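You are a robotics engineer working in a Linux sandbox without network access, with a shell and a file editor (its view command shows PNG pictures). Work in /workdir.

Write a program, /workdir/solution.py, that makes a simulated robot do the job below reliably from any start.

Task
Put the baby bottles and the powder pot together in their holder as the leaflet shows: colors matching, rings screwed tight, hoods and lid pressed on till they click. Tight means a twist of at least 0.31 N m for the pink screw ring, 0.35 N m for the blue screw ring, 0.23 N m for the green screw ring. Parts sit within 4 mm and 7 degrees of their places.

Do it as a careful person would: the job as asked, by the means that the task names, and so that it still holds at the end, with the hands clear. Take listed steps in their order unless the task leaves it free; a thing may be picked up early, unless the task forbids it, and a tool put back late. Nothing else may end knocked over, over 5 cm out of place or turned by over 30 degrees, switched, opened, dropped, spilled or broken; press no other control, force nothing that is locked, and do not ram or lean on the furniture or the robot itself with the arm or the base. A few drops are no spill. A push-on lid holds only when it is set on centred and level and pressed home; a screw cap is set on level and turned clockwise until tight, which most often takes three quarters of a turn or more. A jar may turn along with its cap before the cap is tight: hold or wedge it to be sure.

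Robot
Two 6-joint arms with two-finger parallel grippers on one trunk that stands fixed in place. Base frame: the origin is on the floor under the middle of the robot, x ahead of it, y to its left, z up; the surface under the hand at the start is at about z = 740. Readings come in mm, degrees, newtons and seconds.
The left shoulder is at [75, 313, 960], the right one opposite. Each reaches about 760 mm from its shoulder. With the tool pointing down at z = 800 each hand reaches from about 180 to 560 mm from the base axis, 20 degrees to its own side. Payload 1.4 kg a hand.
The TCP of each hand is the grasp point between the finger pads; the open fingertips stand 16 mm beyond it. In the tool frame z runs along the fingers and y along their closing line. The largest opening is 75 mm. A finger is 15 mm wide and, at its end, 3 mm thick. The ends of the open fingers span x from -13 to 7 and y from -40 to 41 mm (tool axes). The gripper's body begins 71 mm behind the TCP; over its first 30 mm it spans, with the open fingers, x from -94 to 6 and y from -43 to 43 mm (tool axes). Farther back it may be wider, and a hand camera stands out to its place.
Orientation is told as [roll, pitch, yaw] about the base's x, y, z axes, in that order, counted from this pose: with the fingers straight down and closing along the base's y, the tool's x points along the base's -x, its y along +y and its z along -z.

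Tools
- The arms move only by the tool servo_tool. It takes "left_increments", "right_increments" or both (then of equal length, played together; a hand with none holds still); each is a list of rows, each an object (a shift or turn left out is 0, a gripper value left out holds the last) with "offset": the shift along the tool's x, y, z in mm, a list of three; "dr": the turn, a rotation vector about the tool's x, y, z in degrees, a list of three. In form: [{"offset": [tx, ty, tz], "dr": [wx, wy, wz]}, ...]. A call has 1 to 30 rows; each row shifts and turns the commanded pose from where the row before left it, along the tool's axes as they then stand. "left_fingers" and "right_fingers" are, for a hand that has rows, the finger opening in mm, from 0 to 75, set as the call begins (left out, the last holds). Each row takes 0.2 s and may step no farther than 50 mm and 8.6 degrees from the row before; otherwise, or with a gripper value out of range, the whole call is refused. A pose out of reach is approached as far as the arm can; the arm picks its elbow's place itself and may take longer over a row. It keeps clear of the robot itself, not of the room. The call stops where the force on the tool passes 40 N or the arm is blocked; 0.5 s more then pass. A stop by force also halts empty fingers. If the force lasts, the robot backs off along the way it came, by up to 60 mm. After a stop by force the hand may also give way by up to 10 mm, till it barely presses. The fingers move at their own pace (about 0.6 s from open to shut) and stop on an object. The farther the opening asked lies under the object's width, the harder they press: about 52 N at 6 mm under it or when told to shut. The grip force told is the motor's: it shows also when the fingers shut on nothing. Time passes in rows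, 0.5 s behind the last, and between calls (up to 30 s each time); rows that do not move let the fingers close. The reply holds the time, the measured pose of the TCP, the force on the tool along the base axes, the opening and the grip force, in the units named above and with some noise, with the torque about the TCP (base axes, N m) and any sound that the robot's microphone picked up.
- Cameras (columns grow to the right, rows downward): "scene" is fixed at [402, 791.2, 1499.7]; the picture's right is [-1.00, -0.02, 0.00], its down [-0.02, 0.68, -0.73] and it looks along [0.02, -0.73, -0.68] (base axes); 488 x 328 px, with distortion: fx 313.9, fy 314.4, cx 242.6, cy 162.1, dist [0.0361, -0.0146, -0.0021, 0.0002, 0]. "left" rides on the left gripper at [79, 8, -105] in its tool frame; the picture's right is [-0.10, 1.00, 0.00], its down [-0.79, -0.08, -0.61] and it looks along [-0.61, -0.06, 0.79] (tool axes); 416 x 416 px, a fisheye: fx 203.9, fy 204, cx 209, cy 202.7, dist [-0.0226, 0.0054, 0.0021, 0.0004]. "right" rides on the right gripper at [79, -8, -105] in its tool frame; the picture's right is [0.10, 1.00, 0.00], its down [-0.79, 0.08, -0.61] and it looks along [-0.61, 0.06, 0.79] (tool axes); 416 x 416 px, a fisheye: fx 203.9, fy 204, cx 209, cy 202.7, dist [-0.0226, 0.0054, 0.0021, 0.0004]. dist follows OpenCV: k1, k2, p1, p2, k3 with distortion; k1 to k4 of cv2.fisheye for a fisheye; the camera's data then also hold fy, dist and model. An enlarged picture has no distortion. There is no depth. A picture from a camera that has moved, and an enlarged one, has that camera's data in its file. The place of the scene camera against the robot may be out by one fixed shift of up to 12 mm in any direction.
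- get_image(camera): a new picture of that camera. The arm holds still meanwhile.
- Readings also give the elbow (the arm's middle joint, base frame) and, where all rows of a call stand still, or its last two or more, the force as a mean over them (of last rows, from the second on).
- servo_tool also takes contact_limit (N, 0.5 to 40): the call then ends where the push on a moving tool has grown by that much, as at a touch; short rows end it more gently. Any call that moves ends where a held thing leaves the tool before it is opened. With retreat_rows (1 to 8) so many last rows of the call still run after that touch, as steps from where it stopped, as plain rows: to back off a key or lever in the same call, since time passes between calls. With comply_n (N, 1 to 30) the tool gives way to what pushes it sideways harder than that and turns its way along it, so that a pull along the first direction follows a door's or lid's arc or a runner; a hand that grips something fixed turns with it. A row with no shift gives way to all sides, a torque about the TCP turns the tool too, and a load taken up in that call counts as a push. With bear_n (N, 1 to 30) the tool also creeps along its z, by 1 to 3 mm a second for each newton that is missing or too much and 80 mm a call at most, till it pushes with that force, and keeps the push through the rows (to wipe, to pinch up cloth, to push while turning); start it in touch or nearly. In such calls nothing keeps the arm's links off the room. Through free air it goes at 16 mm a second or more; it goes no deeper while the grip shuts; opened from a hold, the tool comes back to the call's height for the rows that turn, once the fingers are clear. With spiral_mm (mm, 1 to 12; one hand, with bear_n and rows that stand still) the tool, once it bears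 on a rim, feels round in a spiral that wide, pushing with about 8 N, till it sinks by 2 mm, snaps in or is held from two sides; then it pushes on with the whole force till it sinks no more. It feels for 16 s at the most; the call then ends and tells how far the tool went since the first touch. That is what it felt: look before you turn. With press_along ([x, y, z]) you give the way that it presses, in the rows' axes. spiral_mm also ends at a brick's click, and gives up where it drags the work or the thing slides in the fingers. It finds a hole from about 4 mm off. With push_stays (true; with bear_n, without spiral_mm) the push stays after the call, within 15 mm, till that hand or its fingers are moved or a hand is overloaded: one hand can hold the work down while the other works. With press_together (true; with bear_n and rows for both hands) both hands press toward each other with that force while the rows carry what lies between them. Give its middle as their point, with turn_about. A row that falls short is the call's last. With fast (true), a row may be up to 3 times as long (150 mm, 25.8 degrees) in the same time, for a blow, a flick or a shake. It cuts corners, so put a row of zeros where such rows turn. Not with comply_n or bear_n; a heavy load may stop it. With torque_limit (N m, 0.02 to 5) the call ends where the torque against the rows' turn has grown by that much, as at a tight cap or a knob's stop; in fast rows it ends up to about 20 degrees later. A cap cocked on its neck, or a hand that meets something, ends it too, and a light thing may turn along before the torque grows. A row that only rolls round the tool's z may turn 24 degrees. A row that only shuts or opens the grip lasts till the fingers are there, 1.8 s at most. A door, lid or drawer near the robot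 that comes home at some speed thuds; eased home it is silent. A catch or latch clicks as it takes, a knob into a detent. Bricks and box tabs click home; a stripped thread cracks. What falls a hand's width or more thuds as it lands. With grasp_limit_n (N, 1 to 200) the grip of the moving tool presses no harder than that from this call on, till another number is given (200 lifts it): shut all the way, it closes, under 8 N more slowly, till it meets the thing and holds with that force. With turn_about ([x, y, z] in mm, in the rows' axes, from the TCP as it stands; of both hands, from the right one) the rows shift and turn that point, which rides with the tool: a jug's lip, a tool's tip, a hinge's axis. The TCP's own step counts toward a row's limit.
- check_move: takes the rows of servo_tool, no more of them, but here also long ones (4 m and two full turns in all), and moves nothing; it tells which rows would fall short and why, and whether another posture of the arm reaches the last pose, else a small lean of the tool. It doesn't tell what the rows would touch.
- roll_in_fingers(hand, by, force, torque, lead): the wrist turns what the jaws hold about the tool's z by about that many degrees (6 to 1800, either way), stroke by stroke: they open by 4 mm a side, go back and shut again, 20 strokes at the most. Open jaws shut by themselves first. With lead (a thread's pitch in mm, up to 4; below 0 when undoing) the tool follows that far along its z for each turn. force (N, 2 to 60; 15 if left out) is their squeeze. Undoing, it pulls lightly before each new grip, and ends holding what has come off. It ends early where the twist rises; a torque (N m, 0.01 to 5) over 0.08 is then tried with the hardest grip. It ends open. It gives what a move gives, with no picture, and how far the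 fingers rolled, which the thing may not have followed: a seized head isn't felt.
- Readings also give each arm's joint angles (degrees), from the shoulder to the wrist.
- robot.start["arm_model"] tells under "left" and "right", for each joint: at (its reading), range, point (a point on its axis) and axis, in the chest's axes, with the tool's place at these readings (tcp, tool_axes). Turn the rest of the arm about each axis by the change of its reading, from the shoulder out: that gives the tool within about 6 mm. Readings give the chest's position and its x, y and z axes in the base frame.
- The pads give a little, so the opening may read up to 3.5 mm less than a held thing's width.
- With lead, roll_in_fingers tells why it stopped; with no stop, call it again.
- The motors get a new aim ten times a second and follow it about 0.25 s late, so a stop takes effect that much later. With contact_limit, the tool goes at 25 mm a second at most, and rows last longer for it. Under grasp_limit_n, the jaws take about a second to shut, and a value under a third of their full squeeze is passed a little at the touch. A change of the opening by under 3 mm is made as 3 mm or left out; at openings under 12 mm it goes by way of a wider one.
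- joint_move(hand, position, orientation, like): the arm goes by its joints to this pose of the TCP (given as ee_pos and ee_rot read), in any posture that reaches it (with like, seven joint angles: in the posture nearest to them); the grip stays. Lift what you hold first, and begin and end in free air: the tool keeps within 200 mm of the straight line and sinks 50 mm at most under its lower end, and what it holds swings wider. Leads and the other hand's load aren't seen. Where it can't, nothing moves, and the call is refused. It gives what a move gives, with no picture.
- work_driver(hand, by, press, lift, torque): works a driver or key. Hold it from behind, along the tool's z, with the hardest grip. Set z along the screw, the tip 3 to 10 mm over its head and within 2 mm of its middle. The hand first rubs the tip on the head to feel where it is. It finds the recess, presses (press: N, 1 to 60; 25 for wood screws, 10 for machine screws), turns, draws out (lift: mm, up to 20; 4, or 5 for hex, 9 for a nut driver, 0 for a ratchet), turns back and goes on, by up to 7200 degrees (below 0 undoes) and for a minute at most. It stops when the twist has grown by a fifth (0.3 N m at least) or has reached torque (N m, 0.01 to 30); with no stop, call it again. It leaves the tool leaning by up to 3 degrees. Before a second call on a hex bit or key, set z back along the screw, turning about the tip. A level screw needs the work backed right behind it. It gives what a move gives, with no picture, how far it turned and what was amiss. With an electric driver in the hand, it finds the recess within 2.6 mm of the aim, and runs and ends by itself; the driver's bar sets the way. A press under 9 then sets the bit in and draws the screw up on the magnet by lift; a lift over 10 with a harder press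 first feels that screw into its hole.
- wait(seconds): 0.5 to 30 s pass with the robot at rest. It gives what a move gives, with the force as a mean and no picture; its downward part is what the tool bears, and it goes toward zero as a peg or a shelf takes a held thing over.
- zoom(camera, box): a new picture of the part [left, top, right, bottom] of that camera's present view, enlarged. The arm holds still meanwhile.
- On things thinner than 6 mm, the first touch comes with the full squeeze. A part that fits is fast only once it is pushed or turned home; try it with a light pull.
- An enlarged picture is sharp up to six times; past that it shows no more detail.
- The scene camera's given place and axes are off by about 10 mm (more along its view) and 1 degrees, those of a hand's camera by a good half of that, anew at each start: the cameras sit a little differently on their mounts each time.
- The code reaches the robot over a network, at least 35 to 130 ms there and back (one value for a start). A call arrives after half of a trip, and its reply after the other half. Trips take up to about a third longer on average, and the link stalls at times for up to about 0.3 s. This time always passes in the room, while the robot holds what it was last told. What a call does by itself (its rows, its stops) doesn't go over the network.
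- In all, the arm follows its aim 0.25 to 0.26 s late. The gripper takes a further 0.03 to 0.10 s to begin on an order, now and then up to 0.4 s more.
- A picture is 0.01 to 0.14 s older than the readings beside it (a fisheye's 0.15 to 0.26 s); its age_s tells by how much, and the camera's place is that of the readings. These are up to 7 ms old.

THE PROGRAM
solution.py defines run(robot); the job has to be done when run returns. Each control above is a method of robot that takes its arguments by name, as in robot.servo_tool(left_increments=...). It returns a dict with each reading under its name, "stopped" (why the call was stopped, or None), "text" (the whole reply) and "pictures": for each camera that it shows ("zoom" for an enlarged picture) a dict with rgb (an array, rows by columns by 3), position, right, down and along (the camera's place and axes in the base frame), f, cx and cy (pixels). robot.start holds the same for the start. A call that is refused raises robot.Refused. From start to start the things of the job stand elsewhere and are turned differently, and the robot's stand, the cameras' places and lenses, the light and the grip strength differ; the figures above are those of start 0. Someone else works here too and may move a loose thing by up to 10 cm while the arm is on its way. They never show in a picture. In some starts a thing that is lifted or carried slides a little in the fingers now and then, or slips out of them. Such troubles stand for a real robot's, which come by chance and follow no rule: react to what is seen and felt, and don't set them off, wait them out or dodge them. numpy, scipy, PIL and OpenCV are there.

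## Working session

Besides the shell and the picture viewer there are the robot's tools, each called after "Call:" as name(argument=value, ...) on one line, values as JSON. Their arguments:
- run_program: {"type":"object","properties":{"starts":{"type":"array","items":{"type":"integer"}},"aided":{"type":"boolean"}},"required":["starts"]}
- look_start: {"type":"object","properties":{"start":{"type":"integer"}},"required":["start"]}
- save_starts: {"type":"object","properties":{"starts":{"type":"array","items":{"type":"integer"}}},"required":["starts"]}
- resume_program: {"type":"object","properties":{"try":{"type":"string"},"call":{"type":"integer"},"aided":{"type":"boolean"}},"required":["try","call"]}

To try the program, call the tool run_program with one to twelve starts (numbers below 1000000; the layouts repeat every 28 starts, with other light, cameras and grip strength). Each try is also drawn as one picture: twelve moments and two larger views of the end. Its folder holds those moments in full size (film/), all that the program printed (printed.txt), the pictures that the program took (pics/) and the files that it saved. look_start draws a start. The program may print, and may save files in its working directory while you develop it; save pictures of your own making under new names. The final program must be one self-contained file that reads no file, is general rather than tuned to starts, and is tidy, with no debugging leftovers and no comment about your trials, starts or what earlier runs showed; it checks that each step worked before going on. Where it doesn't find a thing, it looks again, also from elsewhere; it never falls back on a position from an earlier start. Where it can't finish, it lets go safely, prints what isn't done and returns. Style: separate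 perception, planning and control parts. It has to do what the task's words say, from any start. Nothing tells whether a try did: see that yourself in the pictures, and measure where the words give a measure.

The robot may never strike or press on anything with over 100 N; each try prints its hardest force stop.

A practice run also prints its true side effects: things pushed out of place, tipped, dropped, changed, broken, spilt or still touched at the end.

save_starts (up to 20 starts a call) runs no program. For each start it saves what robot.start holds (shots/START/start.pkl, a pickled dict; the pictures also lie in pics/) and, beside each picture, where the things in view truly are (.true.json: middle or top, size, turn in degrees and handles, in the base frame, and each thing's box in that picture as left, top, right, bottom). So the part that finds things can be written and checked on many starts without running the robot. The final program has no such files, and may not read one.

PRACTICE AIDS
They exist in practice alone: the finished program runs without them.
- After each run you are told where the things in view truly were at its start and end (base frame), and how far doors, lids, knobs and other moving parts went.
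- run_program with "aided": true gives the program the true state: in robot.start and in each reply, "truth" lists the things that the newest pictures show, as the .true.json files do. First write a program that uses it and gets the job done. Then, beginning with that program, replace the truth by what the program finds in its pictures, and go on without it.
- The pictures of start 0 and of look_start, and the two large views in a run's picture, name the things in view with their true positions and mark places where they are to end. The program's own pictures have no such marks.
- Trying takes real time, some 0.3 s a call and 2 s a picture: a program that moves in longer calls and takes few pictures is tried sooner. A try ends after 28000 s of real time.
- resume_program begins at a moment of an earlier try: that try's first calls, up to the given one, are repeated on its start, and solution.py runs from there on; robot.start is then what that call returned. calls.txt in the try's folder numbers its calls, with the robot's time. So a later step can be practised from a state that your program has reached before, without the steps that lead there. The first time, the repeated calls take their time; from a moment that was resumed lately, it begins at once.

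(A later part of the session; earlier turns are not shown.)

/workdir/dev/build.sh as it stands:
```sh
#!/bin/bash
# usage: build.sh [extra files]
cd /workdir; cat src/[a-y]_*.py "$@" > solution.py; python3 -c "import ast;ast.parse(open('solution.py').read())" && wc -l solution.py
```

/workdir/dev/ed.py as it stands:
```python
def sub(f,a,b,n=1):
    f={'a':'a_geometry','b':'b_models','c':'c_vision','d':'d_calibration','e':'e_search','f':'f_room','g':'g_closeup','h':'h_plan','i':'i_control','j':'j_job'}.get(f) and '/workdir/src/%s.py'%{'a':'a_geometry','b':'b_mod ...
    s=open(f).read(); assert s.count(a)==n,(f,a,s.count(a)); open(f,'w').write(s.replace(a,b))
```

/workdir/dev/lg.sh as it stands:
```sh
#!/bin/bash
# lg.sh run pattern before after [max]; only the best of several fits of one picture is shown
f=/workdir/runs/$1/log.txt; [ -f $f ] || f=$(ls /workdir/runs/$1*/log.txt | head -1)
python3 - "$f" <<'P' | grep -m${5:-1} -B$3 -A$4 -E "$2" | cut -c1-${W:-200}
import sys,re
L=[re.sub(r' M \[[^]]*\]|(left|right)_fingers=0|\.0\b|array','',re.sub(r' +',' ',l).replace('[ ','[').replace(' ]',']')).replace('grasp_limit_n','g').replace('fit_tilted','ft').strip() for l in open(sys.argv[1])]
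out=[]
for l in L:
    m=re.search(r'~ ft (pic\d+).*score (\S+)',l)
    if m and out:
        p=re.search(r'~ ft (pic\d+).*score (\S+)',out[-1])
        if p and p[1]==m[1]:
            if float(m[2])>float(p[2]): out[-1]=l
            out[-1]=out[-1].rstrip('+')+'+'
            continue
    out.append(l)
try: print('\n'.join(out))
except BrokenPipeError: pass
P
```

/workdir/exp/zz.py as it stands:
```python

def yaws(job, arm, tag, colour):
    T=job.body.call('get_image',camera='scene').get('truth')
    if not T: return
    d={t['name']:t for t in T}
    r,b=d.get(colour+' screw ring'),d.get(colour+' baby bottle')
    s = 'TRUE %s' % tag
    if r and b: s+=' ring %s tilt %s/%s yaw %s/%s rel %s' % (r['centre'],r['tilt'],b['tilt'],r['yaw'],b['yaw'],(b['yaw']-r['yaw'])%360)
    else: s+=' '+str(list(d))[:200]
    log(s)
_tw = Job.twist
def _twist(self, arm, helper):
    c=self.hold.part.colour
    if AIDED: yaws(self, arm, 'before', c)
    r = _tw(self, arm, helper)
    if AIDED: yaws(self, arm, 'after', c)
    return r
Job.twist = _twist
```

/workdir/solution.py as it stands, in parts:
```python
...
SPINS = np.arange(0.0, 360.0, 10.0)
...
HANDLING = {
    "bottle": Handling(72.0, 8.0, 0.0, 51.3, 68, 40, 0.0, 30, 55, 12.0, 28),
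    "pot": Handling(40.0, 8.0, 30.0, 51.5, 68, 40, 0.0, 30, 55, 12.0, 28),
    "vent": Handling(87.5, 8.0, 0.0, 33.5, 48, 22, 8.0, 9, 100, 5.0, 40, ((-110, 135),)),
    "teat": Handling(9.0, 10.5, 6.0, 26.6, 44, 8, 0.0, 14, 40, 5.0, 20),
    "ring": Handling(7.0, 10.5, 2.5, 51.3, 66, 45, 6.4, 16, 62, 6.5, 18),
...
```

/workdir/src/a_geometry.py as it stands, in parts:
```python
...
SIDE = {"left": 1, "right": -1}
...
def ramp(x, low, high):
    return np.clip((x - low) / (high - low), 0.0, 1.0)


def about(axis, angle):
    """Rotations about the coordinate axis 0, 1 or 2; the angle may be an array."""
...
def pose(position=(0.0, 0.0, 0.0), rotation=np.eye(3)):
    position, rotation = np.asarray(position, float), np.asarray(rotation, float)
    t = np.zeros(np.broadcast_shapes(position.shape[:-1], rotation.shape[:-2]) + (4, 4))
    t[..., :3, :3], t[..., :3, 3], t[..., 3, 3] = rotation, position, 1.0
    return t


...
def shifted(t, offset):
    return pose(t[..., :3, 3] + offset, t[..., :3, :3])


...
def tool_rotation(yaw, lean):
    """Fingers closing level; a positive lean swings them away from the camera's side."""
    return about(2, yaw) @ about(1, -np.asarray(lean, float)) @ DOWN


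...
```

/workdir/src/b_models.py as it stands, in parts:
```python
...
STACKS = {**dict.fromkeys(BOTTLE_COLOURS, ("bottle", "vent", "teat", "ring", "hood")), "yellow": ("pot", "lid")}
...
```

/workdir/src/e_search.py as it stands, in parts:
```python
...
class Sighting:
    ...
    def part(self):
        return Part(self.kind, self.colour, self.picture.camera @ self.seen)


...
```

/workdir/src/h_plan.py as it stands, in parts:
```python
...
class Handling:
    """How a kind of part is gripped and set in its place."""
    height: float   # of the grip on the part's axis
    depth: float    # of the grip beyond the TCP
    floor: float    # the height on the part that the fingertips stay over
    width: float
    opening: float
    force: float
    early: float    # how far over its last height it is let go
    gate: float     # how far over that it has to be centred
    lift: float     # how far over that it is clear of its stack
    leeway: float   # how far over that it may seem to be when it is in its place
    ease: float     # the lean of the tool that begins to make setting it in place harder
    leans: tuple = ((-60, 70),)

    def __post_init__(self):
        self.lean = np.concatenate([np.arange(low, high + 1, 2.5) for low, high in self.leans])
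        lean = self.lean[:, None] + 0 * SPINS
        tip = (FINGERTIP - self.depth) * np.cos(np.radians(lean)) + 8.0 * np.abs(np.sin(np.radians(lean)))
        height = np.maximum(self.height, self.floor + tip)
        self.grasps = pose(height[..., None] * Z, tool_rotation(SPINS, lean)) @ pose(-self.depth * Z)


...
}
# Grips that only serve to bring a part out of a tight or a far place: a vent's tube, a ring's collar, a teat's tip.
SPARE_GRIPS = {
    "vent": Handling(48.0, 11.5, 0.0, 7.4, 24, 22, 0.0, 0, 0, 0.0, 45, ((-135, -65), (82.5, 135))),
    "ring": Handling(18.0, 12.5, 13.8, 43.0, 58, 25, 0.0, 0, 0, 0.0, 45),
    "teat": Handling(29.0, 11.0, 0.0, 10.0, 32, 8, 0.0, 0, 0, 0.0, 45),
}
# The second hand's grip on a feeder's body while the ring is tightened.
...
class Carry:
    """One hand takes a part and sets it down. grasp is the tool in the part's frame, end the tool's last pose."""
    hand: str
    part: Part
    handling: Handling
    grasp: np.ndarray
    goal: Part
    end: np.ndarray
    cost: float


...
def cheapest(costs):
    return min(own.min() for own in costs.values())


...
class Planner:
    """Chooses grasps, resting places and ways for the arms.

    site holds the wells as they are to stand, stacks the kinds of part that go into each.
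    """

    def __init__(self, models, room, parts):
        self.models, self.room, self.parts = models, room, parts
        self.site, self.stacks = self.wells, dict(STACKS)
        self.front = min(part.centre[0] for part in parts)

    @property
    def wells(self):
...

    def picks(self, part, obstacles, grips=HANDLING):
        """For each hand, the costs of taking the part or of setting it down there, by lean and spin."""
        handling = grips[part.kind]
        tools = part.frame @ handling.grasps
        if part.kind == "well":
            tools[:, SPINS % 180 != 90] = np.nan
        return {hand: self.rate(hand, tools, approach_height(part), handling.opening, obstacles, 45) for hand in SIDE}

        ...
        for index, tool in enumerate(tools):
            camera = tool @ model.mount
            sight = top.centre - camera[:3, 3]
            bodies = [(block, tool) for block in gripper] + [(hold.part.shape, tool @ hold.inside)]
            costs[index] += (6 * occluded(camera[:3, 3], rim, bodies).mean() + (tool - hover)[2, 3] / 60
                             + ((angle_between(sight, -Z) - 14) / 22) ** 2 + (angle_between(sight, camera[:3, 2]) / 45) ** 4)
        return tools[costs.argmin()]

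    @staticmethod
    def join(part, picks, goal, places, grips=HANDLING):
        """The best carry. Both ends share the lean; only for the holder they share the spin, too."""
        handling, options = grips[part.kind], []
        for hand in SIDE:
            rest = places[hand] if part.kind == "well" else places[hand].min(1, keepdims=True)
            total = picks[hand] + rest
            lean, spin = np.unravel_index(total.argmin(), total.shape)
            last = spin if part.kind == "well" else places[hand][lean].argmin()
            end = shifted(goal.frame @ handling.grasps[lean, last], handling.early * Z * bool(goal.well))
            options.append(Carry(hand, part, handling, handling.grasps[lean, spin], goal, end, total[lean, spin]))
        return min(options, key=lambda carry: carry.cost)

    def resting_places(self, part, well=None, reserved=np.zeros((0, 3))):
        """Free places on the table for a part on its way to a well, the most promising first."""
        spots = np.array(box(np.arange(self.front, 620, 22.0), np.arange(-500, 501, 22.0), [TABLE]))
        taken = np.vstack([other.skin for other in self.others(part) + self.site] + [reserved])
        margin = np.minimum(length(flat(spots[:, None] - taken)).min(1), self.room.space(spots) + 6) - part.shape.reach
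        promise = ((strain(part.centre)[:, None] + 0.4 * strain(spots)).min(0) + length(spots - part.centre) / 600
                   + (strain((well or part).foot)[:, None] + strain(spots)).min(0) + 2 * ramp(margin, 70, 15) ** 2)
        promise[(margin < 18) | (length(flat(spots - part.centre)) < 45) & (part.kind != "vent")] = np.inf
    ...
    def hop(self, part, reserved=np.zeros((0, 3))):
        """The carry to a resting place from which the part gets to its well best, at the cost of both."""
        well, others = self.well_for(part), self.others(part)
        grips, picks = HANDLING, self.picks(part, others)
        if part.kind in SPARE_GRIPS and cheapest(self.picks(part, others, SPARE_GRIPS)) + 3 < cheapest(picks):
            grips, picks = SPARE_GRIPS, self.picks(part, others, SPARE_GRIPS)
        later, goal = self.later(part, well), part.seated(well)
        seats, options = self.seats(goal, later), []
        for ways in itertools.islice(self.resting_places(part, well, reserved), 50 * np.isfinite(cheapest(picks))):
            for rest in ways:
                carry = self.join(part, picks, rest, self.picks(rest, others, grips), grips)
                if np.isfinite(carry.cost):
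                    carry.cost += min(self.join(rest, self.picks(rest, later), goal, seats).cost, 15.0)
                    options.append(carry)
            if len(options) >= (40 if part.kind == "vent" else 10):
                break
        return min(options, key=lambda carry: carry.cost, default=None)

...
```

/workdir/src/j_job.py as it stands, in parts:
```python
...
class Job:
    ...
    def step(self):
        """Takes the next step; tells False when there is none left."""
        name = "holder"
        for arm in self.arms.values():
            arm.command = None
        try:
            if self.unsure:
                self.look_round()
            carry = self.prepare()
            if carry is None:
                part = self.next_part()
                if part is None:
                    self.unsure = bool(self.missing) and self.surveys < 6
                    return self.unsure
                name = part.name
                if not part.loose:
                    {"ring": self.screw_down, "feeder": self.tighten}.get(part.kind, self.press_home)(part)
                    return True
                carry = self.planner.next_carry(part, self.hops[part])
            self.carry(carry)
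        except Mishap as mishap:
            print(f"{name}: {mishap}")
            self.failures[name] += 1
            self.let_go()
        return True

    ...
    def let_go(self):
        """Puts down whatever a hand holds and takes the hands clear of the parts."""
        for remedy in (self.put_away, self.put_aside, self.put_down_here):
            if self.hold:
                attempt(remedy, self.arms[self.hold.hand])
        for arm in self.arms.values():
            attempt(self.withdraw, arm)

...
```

```bash
cd /workdir/dev; cat > p3.py <<'E'
from ed import sub
sub('h','''    leans: tuple = ((-60, 70),)
''','''    leans: tuple = ((-60, 70),)
    skew: float = 0.0   # of the fingers' closing line against the square to the part's axis
''')
sub('h','''        self.grasps = pose(height[..., None] * Z, tool_rotation(SPINS, lean)) @ pose(-self.depth * Z)
''','''        rotations = about(2, SPINS) @ about(0, self.skew) @ tool_rotation(0.0, lean)
        self.grasps = pose(height[..., None] * Z, rotations) @ pose(-self.depth * Z)
''')
sub('h','''# Grips that only serve to bring a part out of a tight or a far place: a vent's tube, a ring's collar, a teat's tip.
SPARE_GRIPS = {
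    "vent": Handling(48.0, 11.5, 0.0, 7.4, 24, 22, 0.0, 0, 0, 0.0, 45, ((-135, -65), (82.5, 135))),
    "ring": Handling(18.0, 12.5, 13.8, 43.0, 58, 25, 0.0, 0, 0, 0.0, 45),
    "teat": Handling(29.0, 11.0, 0.0, 10.0, 32, 8, 0.0, 0, 0, 0.0, 45),
}''','''# Grips that only serve to bring a part out of a tight or a far place: a vent's tube, its head with the very
# fingertips, a ring's collar, a teat's tip.
SPARE_GRIPS = {
    "vent": [Handling(48.0, 11.5, 0.0, 7.4, 24, 22, 0.0, 0, 0, 0.0, 45, ((-135, -65), (82.5, 135))),
             *(replace(HANDLING["vent"], depth=10.5, opening=45, skew=skew) for skew in (-12.0, 12.0))],
    "ring": [Handling(18.0, 12.5, 13.8, 43.0, 58, 25, 0.0, 0, 0, 0.0, 45)],
    "teat": [Handling(29.0, 11.0, 0.0, 10.0, 32, 8, 0.0, 0, 0, 0.0, 45)],
}''')
sub('h','''    def picks(self, part, obstacles, grips=HANDLING):
        """For each hand, the costs of taking the part or of setting it down there, by lean and spin."""
        handling = grips[part.kind]
''','''    def picks(self, part, obstacles, handling=None):
        """For each hand, the costs of taking the part or of setting it down there, by lean and spin."""
        handling = handling or HANDLING[part.kind]
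''')
sub('h','''    @staticmethod
    def join(part, picks, goal, places, grips=HANDLING):
        """The best carry. Both ends share the lean; only for the holder they share the spin, too."""
        handling, options = grips[part.kind], []
        for hand in SIDE:
            rest = places[hand] if part.kind == "well" else places[hand].min(1, keepdims=True)
            total = picks[hand] + rest
            lean, spin = np.unravel_index(total.argmin(), total.shape)
            last = spin if part.kind == "well" else places[hand][lean].argmin()
            end = shifted(goal.frame @ handling.grasps[lean, last], handling.early * Z * bool(goal.well))
            options.append(Carry(hand, part, handling, handling.grasps[lean, spin], goal, end, total[lean, spin]))
        return min(options, key=lambda carry: carry.cost)
''','''    def join(self, part, picks, goal, places, handling=None):
        """The best carry. Both ends share the lean; only for the holder they share the spin, too."""
        handling, options = handling or HANDLING[part.kind], []
        for hand in SIDE:
            rest = places[hand] if part.kind == "well" else places[hand].min(1, keepdims=True)
            total = picks[hand] + rest
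            for failed in (carry for carry in self.failed if carry.part is part and carry.hand == hand):
                total = total + 1.5 * ramp(np.abs(handling.lean - failed.lean), 12, 0)[:, None]
            row, spin = np.unravel_index(total.argmin(), total.shape)
            last = spin if part.kind == "well" else places[hand][row].argmin()
            end = shifted(goal.frame @ handling.grasps[row, last], handling.early * Z * bool(goal.well))
            options.append(Carry(hand, part, handling, handling.lean[row], handling.grasps[row, spin], goal, end,
                                 total[row, spin]))
        return min(options, key=lambda carry: carry.cost)
''')
sub('h','''    handling: Handling
    grasp: np.ndarray
''','''    handling: Handling
    lean: float
    grasp: np.ndarray
''')
sub('h','''        grips, picks = HANDLING, self.picks(part, others)
        if part.kind in SPARE_GRIPS and cheapest(self.picks(part, others, SPARE_GRIPS)) + 3 < cheapest(picks):
            grips, picks = SPARE_GRIPS, self.picks(part, others, SPARE_GRIPS)
''','''        grips = [(handling, self.picks(part, others, handling))
                 for handling in [HANDLING[part.kind]] + SPARE_GRIPS.get(part.kind, [])]
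        handling, picks = min(grips, key=lambda grip: cheapest(grip[1]) + 3 * (grip is not grips[0]))
''')
sub('h','''self.picks(rest, others, grips), grips)''','''self.picks(rest, others, handling), handling)''')
sub('h','''    site holds the wells as they are to stand, stacks the kinds of part that go into each.
''','''    site holds the wells as they are to stand, stacks the kinds of part that go into each, and failed the carries
    that went wrong, so that they are next tried in another way.
''')
sub('h','''        self.site, self.stacks = self.wells, dict(STACKS)
''','''        self.site, self.stacks, self.failed = self.wells, dict(STACKS), []
''')
sub('j','''        name = "holder"
        for arm''','''        name, carry = "holder", None
        for arm''')
sub('j','''            self.failures[name] += 1
            self.let_go()''','''            self.failures[name] += 1
            self.planner.failed += [carry] if carry else []
            self.let_go()''')
E
PYTHONPATH=. python3 p3.py; (OMP_NUM_THREADS=1 python3 pl.py v 7 11 > o1.txt &  OMP_NUM_THREADS=1 python3 pl.py v 12 5 > o2.txt; wait); cat o1.txt o2.txt
```

```text
7 ok 28 carries 129s hR:pring(10,10|2)>451,28 hR:ateat(0,0|1)>451,-500 hR:tvent(2,5|4)>540,-367 hR:tvent(0,1|5)>605,-214 hR:gwell(57,57|6)>451,-300 L:cpot(7,7|3)>451,160 R:cpot(29,29|3) L:bbottle(45,45|4) L:gbottle(42,42|3)>561,-104 R:gbottle(17,17|1) R:pbottle(32,32|2) R:tvent(33,-47|3) R:tvent(46,-35|3) R:tvent*(54,56|8)>583,-59 R:tvent(51,-29|3) R:ateat(5,5|1) R:ateat(17,17|2) R:ateat(25,25|4) R:pring(5,5|1) [r 180@5] [lift r feeder 5|0] R:bring(2,2|0) [r 180@5] [lift r feeder 2|0] R:gring(2,2|0) [r 180@5] [lift r feeder 2|0] L:ylid(29,29|3)>451,28 R:ylid(-2,-2|2) L:phood(5,5|1)>451,28 R:phood(7,7|1) L:ghood(7,7|1)>451,50 R:ghood(2,2|1)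 R:bhood(2,2|1)
11 ok 23 carries 99s hR:ghood(0,0|1)>408,-324 hL:pring(0,0|0)>430,490 hL:bbottle(0,0|0)>386,314 hL:bwell(25,25|1)>401,100 L:cpot(55,55|7) L:bbottle(0,0|0) L:gbottle(37,37|3) L:pbottle(50,50|5) R:tvent(-9,72|5) R:tvent(42,-37|4) R:tvent(2,3|6)>475,-125 R:tvent(43,-37|3) L:ateat(27,27|4) R:ateat(-10,-10|2) R:ateat(7,7|1) L:pring(2,2|0) [l 180@5] [lift l feeder 2|0] R:gring(7,7|0) [r 180@10] [lift r feeder 7|0] R:bring*(55,55|6)>452,-214 R:bring(-12,-12|1) [l 180@5] [lift l feeder 5|0] L:ylid(17,17|3) R:ghood(-2,-2|1) L:phood(2,2|0) L:bhood(7,7|0)
12 ok 22 carries 76s hR:bring(0,0|0)>453,-302 hR:bhood(7,7|1)>387,-236 hR:bwell(35,35|1)>366,-40 L:cpot(12,12|1) L:bbottle(10,10|0) L:pbottle(20,20|1) L:gbottle(22,22|1) R:tvent(-14,65|4) R:tvent*(38,41|6)>388,-390 R:tvent(43,-37|3) R:tvent(37,38|5)>498,-82 L:tvent(43,-37|3) R:ateat(10,10|1) R:ateat(5,5|1) R:ateat(5,5|1) R:bring(7,7|0) [r 180@5] [lift r feeder 7|0] R:gring(12,12|1) [l 180@5] [lift l feeder 5|0] R:pring(2,2|0) [r 180@5] [lift r feeder 2|0] L:ylid(2,2|1) L:phood(20,20|3) L:ghood(5,5|0) R:bhood(7,7|1)
5 ok 21 carries 62s hL:phood(0,0|2)>499,292 hL:gbottle(5,5|0)>433,424 hR:gwell(12,12|0)>367,60 L:cpot(27,27|4) L:gbottle(0,0|0) L:bbottle(10,10|0) L:pbottle(20,20|1) R:tvent(-23,57|4) R:tvent(38,-37|3) R:tvent*(35,41|6)>367,-455 R:tvent(-36,45|3) R:ateat(5,5|1) R:ateat(12,12|1) R:ateat(5,5|1) R:gring(12,12|1) [l 180@5] [lift l feeder 0|0] R:pring(2,2|0) [r 180@5] [lift r feeder 2|0] R:bring(12,12|1) [r 180@5] [lift r feeder 5|0] L:ylid(0,0|1) L:phood(-10,-10|2) L:ghood(2,2|0) L:bhood(12,12|1)
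```

```bash
cd /workdir; grep -n "SPARE_GRIPS\|def join\|self.failed" src/*.py | head; W=200 dev/lg.sh 045_start20 "take . Carry\(\w+ green bottle" 1 26 1 2>/dev/null; W=200 dev/lg.sh 045_start20 "take . Carry\(\w+ blue bottle" 0 5 1 2>/dev/null
```

```text
src/a_geometry.py:184:def joint_room(q):
src/d_calibration.py:79:    def joint_error(self, q, slack):
src/d_calibration.py:90:    def joints(self, tool, slack=0.0):
src/h_plan.py:54:SPARE_GRIPS = {
src/h_plan.py:154:        self.site, self.stacks, self.failed = self.wells, dict(STACKS), []
src/h_plan.py:281:    def join(self, part, picks, goal, places, handling=None):
src/h_plan.py:287:            for failed in (carry for carry in self.failed if carry.part is part and carry.hand == hand):
src/h_plan.py:318:                 for handling in [HANDLING[part.kind]] + SPARE_GRIPS.get(part.kind, [])]
133.3 #86 === step, cpu 55
133.3 #86 take R Carry(right green bottle@[288.1 111. 820.]/0 lean 5 -> seat [391. -245. 828.] lean 5 cost 0.1)
145.2 #92 ~ judge pic35 Sight 0.89 green bottle@[287. 110.2 820.8]/0 d[-1.2 -0.8 0.8] [green baby bottle [290, 112, 796] yaw -101 tilt 0 z[740, 852]]
147.5 #93 centre [0.1 1.3 -1.8] -> [0.1 1.3 -1.8] 0
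149.9 #94 . r 6 g=40  T[287. 107.9 821.8] yaw 90 lean 5 F [-0.98, -1.93, 1.18] w 51.5
151.5 #95 take -> True
151.5 #95 seat R green well@[391.3 -244.8 768.]/0
151.5 #95 sight_seat R green well@[391.3 -244.8 768.]/0
156.2 #97 look_at_held R
156.2 #98 ~ ft pic37 green bottle@[415.6 -199.6 891.2]/1 d[-0.2 -0. 2.8] score 0.83 [green baby bottle [418, -197, 865] yaw -101 tilt 0 z[809, 921]]
156.2 #98 look_at_held -> None inside [3.8 0.3 78.2] axis [-8. -0. -100.]
156.2 #99 ~ fit_parts pic38 ['well'] Fit q0.88 s1.00 d[-0.6 0.6 -0.8]
156.2 #99 sight_seat -> (T[390. -247.6 825.4] yaw 90 lean 4, [389.8 -245.4 747.2])
156.2 #99 lower_on R T[390. -247.6 825.4] yaw 90 lean 4 [389.8 -245.4 747.2]
162.3 #103 centre [1.2 -0.1 -28.6] -> [0.2 -0.4 -28.9] 2
164.4 #104 . r 7 contact_limit=16 T[389.8 -247.2 827.9] yaw 90 lean 5 F [1, 0, 1.7] w 51.5
166.2 #105 . r 6 bear_n=5 T[389.8 -247.2 827.7] yaw 90 lean 5 F [0.01, 0.32, 5.01] w 51.5
166.2 #105 lower_on -> True
166.2 #105 lowered [0.3 0.6 2.3]
169.7 #108 inspect R green bottle@[390.3 -245.9 828.]/0 [389.8 -245.4 747.2]
169.7 #109 ~ ft pic39 green bottle@[389.2 -244.5 830.]/0 d[-0.6 0.8 2.9] score 0.81 [green baby bottle [393, -243, 804] yaw -101 tilt 0 z[748, 860]]
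169.7 #109 === step, cpu 57
169.7 #109 take R Carry(right blue bottle@[342.9 14.7 820.]/0 lean 0 -> seat [390. -166. 828.] lean 0 cost 0.1)
173.9 #113 ~ judge pic41 Sight 0.84 blue bottle@[342.9 13.9 822.1]/0 d[0. -0.8 2.1] [blue baby bottle [345, 16, 796] yaw -98 tilt 0 z[740, 852]]
177.8 #115 centre [0.5 -2.4 -2.8] -> [0.7 0.2 -3.] 1
180.2 #116 . r 6 g=40  T[342. 13.5 824.7] yaw 50 lean 0 F [0.23, 0.38, -0.03] w 51.2
181.8 #117 take -> True
181.8 #117 seat R blue well@[390.1 -167.2 768.]/0
169.7 #109 take R Carry(right blue bottle@[342.9 14.7 820.]/0 lean 0 -> seat [390. -166. 828.] lean 0 cost 0.1)
173.9 #113 ~ judge pic41 Sight 0.84 blue bottle@[342.9 13.9 822.1]/0 d[0. -0.8 2.1] [blue baby bottle [345, 16, 796] yaw -98 tilt 0 z[740, 852]]
177.8 #115 centre [0.5 -2.4 -2.8] -> [0.7 0.2 -3.] 1
180.2 #116 . r 6 g=40  T[342. 13.5 824.7] yaw 50 lean 0 F [0.23, 0.38, -0.03] w 51.2
181.8 #117 take -> True
181.8 #117 seat R blue well@[390.1 -167.2 768.]/0
```

```bash
cd /workdir; for r in runs/0{37,43,45}_start20; do echo $r; grep -E "take . Carry\(\w+ (blue|green) bottle|review.*blue bottle|judge.*blue bottle" $r/log.txt | cut -c1-210; done; W=200 dev/lg.sh 045_start20 "take . Carry" 0 0 6 2>/dev/null
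```

```text
runs/037_start20
 119.4 #74      ~ review pic30 moved [] gone ['blue bottle']
 135.8 #88  take R Carry(right green bottle@[286.7 111.6 820. ]/0 lean 7 -> seat [ 391. -245.  828.] lean 7 cost 0.1)
 174.4 #113  take R Carry(right blue bottle@[341.9  15.3 820. ]/0 lean 0 -> seat [ 390. -165.  828.] lean 0 cost 0.1)
 178.6 #117    ~ judge pic41 Sight 0.82 blue bottle@[341.5  14.6 822.4]/0 d[-0.5 -0.7  2.4] [blue baby bottle [345.0, 16.0, 796.0] yaw -98.0 tilt 0 z[740.0, 852.0]]
 671.3 #410    ~ review pic122 moved ['pink well [23. -2.  0.]', 'blue well [15. -2.  0.]', 'blue ring [15. -2.  0.]', 'teal vent [23. -2.  0.]', 'amber teat [23. -2.  0.]', 'teal vent [15. -2.  0.]', 'pink bot
 772.4 #466    ~ review pic125 moved ['pink well [15. -1.  0.]', 'blue well [12. -1.  0.]', 'green well [ 9. -1.  0.]', 'blue ring [12. -1.  0.]', 'teal vent [15. -1.  0.]', 'amber teat [15. -1.  0.]', 'teal ve
 918.4 #544      ~ review pic135 moved ['pink well [34. -8.  0.]', 'blue well [24. -6.  0.]', 'green well [14. -4.  0.]', 'green hood [10.  4.  0.]', 'blue ring [24. -6.  0.]', 'green ring [14. -4.  0.]', 'teal
1091.0 #642    ~ judge pic148 Sight 0.62 blue hood@[265.8  15.3 767.8]/0 d[ 1.8  3.1 -2.2] [blue bottle hood [266.0, 12.0, 762.0] yaw -115.0 tilt 0 z[740.0, 785.0]]
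runs/043_start20
runs/045_start20
 117.0 #72      ~ review pic30 moved [] gone ['blue bottle']
 133.3 #86  take R Carry(right green bottle@[288.1 111.  820. ]/0 lean 5 -> seat [ 391. -245.  828.] lean 5 cost 0.1)
 169.7 #109  take R Carry(right blue bottle@[342.9  14.7 820. ]/0 lean 0 -> seat [ 390. -166.  828.] lean 0 cost 0.1)
 173.9 #113    ~ judge pic41 Sight 0.84 blue bottle@[342.9  13.9 822.1]/0 d[ 0.  -0.8  2.1] [blue baby bottle [345.0, 16.0, 796.0] yaw -98.0 tilt 0 z[740.0, 852.0]]
 997.1 #557    ~ judge pic149 Sight 0.61 blue hood@[266.   14.  767.5]/0 d[ 1.7  3.7 -2.5] [blue bottle hood [266.0, 12.0, 762.0] yaw -115.0 tilt 0 z[740.0, 785.0]]
42.6 #39 take R Carry(right cream pot@[512.5 -178.1 790.]/0 lean 2 -> seat [392. -327. 798.] lean 2 cost 0.8)
--
100 #61 take L Carry(left pink bottle@[374.6 173.4 820.]/0 lean 12 -> seat [388. -86. 828.] lean 12 cost 0.3)
--
133.3 #86 take R Carry(right green bottle@[288.1 111. 820.]/0 lean 5 -> seat [391. -245. 828.] lean 5 cost 0.1)
--
169.7 #109 take R Carry(right blue bottle@[342.9 14.7 820.]/0 lean 0 -> seat [390. -166. 828.] lean 0 cost 0.1)
--
200.6 #132 take R Carry(right teal vent@[407. -506.3 757.]/88 lean 43 -> seat [391. -246. 862.] lean -45 cost 3.4)
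--
247.3 #152 take R Carry(right teal vent@[529.8 -270.1 757.2]/82 lean 16 -> seat [387. -86. 862.] lean -65 cost 4.4)grep: runs/043_start20/log.txt: No such file or directory
```

```bash
cd /workdir; for r in runs/04[678]_start20; do echo $r; grep -E "take . Carry|review.*blue bottle|judge.*blue bottle" $r/log.txt | cut -c1-210 | head -4; done; W=200 dev/lg.sh 048_start20 "take . Carry\(\w+ green bottle" 1 8 1 2>/dev/null
```

```text
runs/046_start20
  42.6 #39  take L Carry(left pink bottle@[373.  173.8 820. ]/0 lean 12 -> seat [386. -86. 828.] lean 12 cost 0.3)
  90.5 #50      ~ review pic24 moved [] gone ['blue bottle']
 107.6 #64  take R Carry(right teal vent@[ 528.6 -269.   757.2]/82 lean 36 -> seat [386. -85. 862.] lean -45 cost 3.4)
 154.3 #85  take R Carry(right amber teat@[ 240.3 -110.6  748. ]/0 lean 5 -> seat [386. -85. 873.] lean 5 cost 0.9)
runs/048_start20
  42.9 #39  take L Carry(left pink bottle@[375.3 173.8 820. ]/0 lean 12 -> seat [388. -87. 828.] lean 12 cost 0.3)
  90.7 #50      ~ review pic24 moved [] gone ['blue bottle']
 107.7 #64  take R Carry(right teal vent@[ 530.  -269.8  757.2]/82 lean 36 -> seat [388. -84. 862.] lean -45 cost 3.4)
 160.7 #93  take R Carry(right amber teat@[ 241.6 -110.3  748. ]/0 lean 5 -> seat [388. -84. 873.] lean 5 cost 0.8)
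```

```bash
cd /workdir; dev/build.sh exp/z_log.py exp/zz.py; python3 -m pyflakes solution.py 2>/dev/null | head
```

```text
2775 solution.py
```

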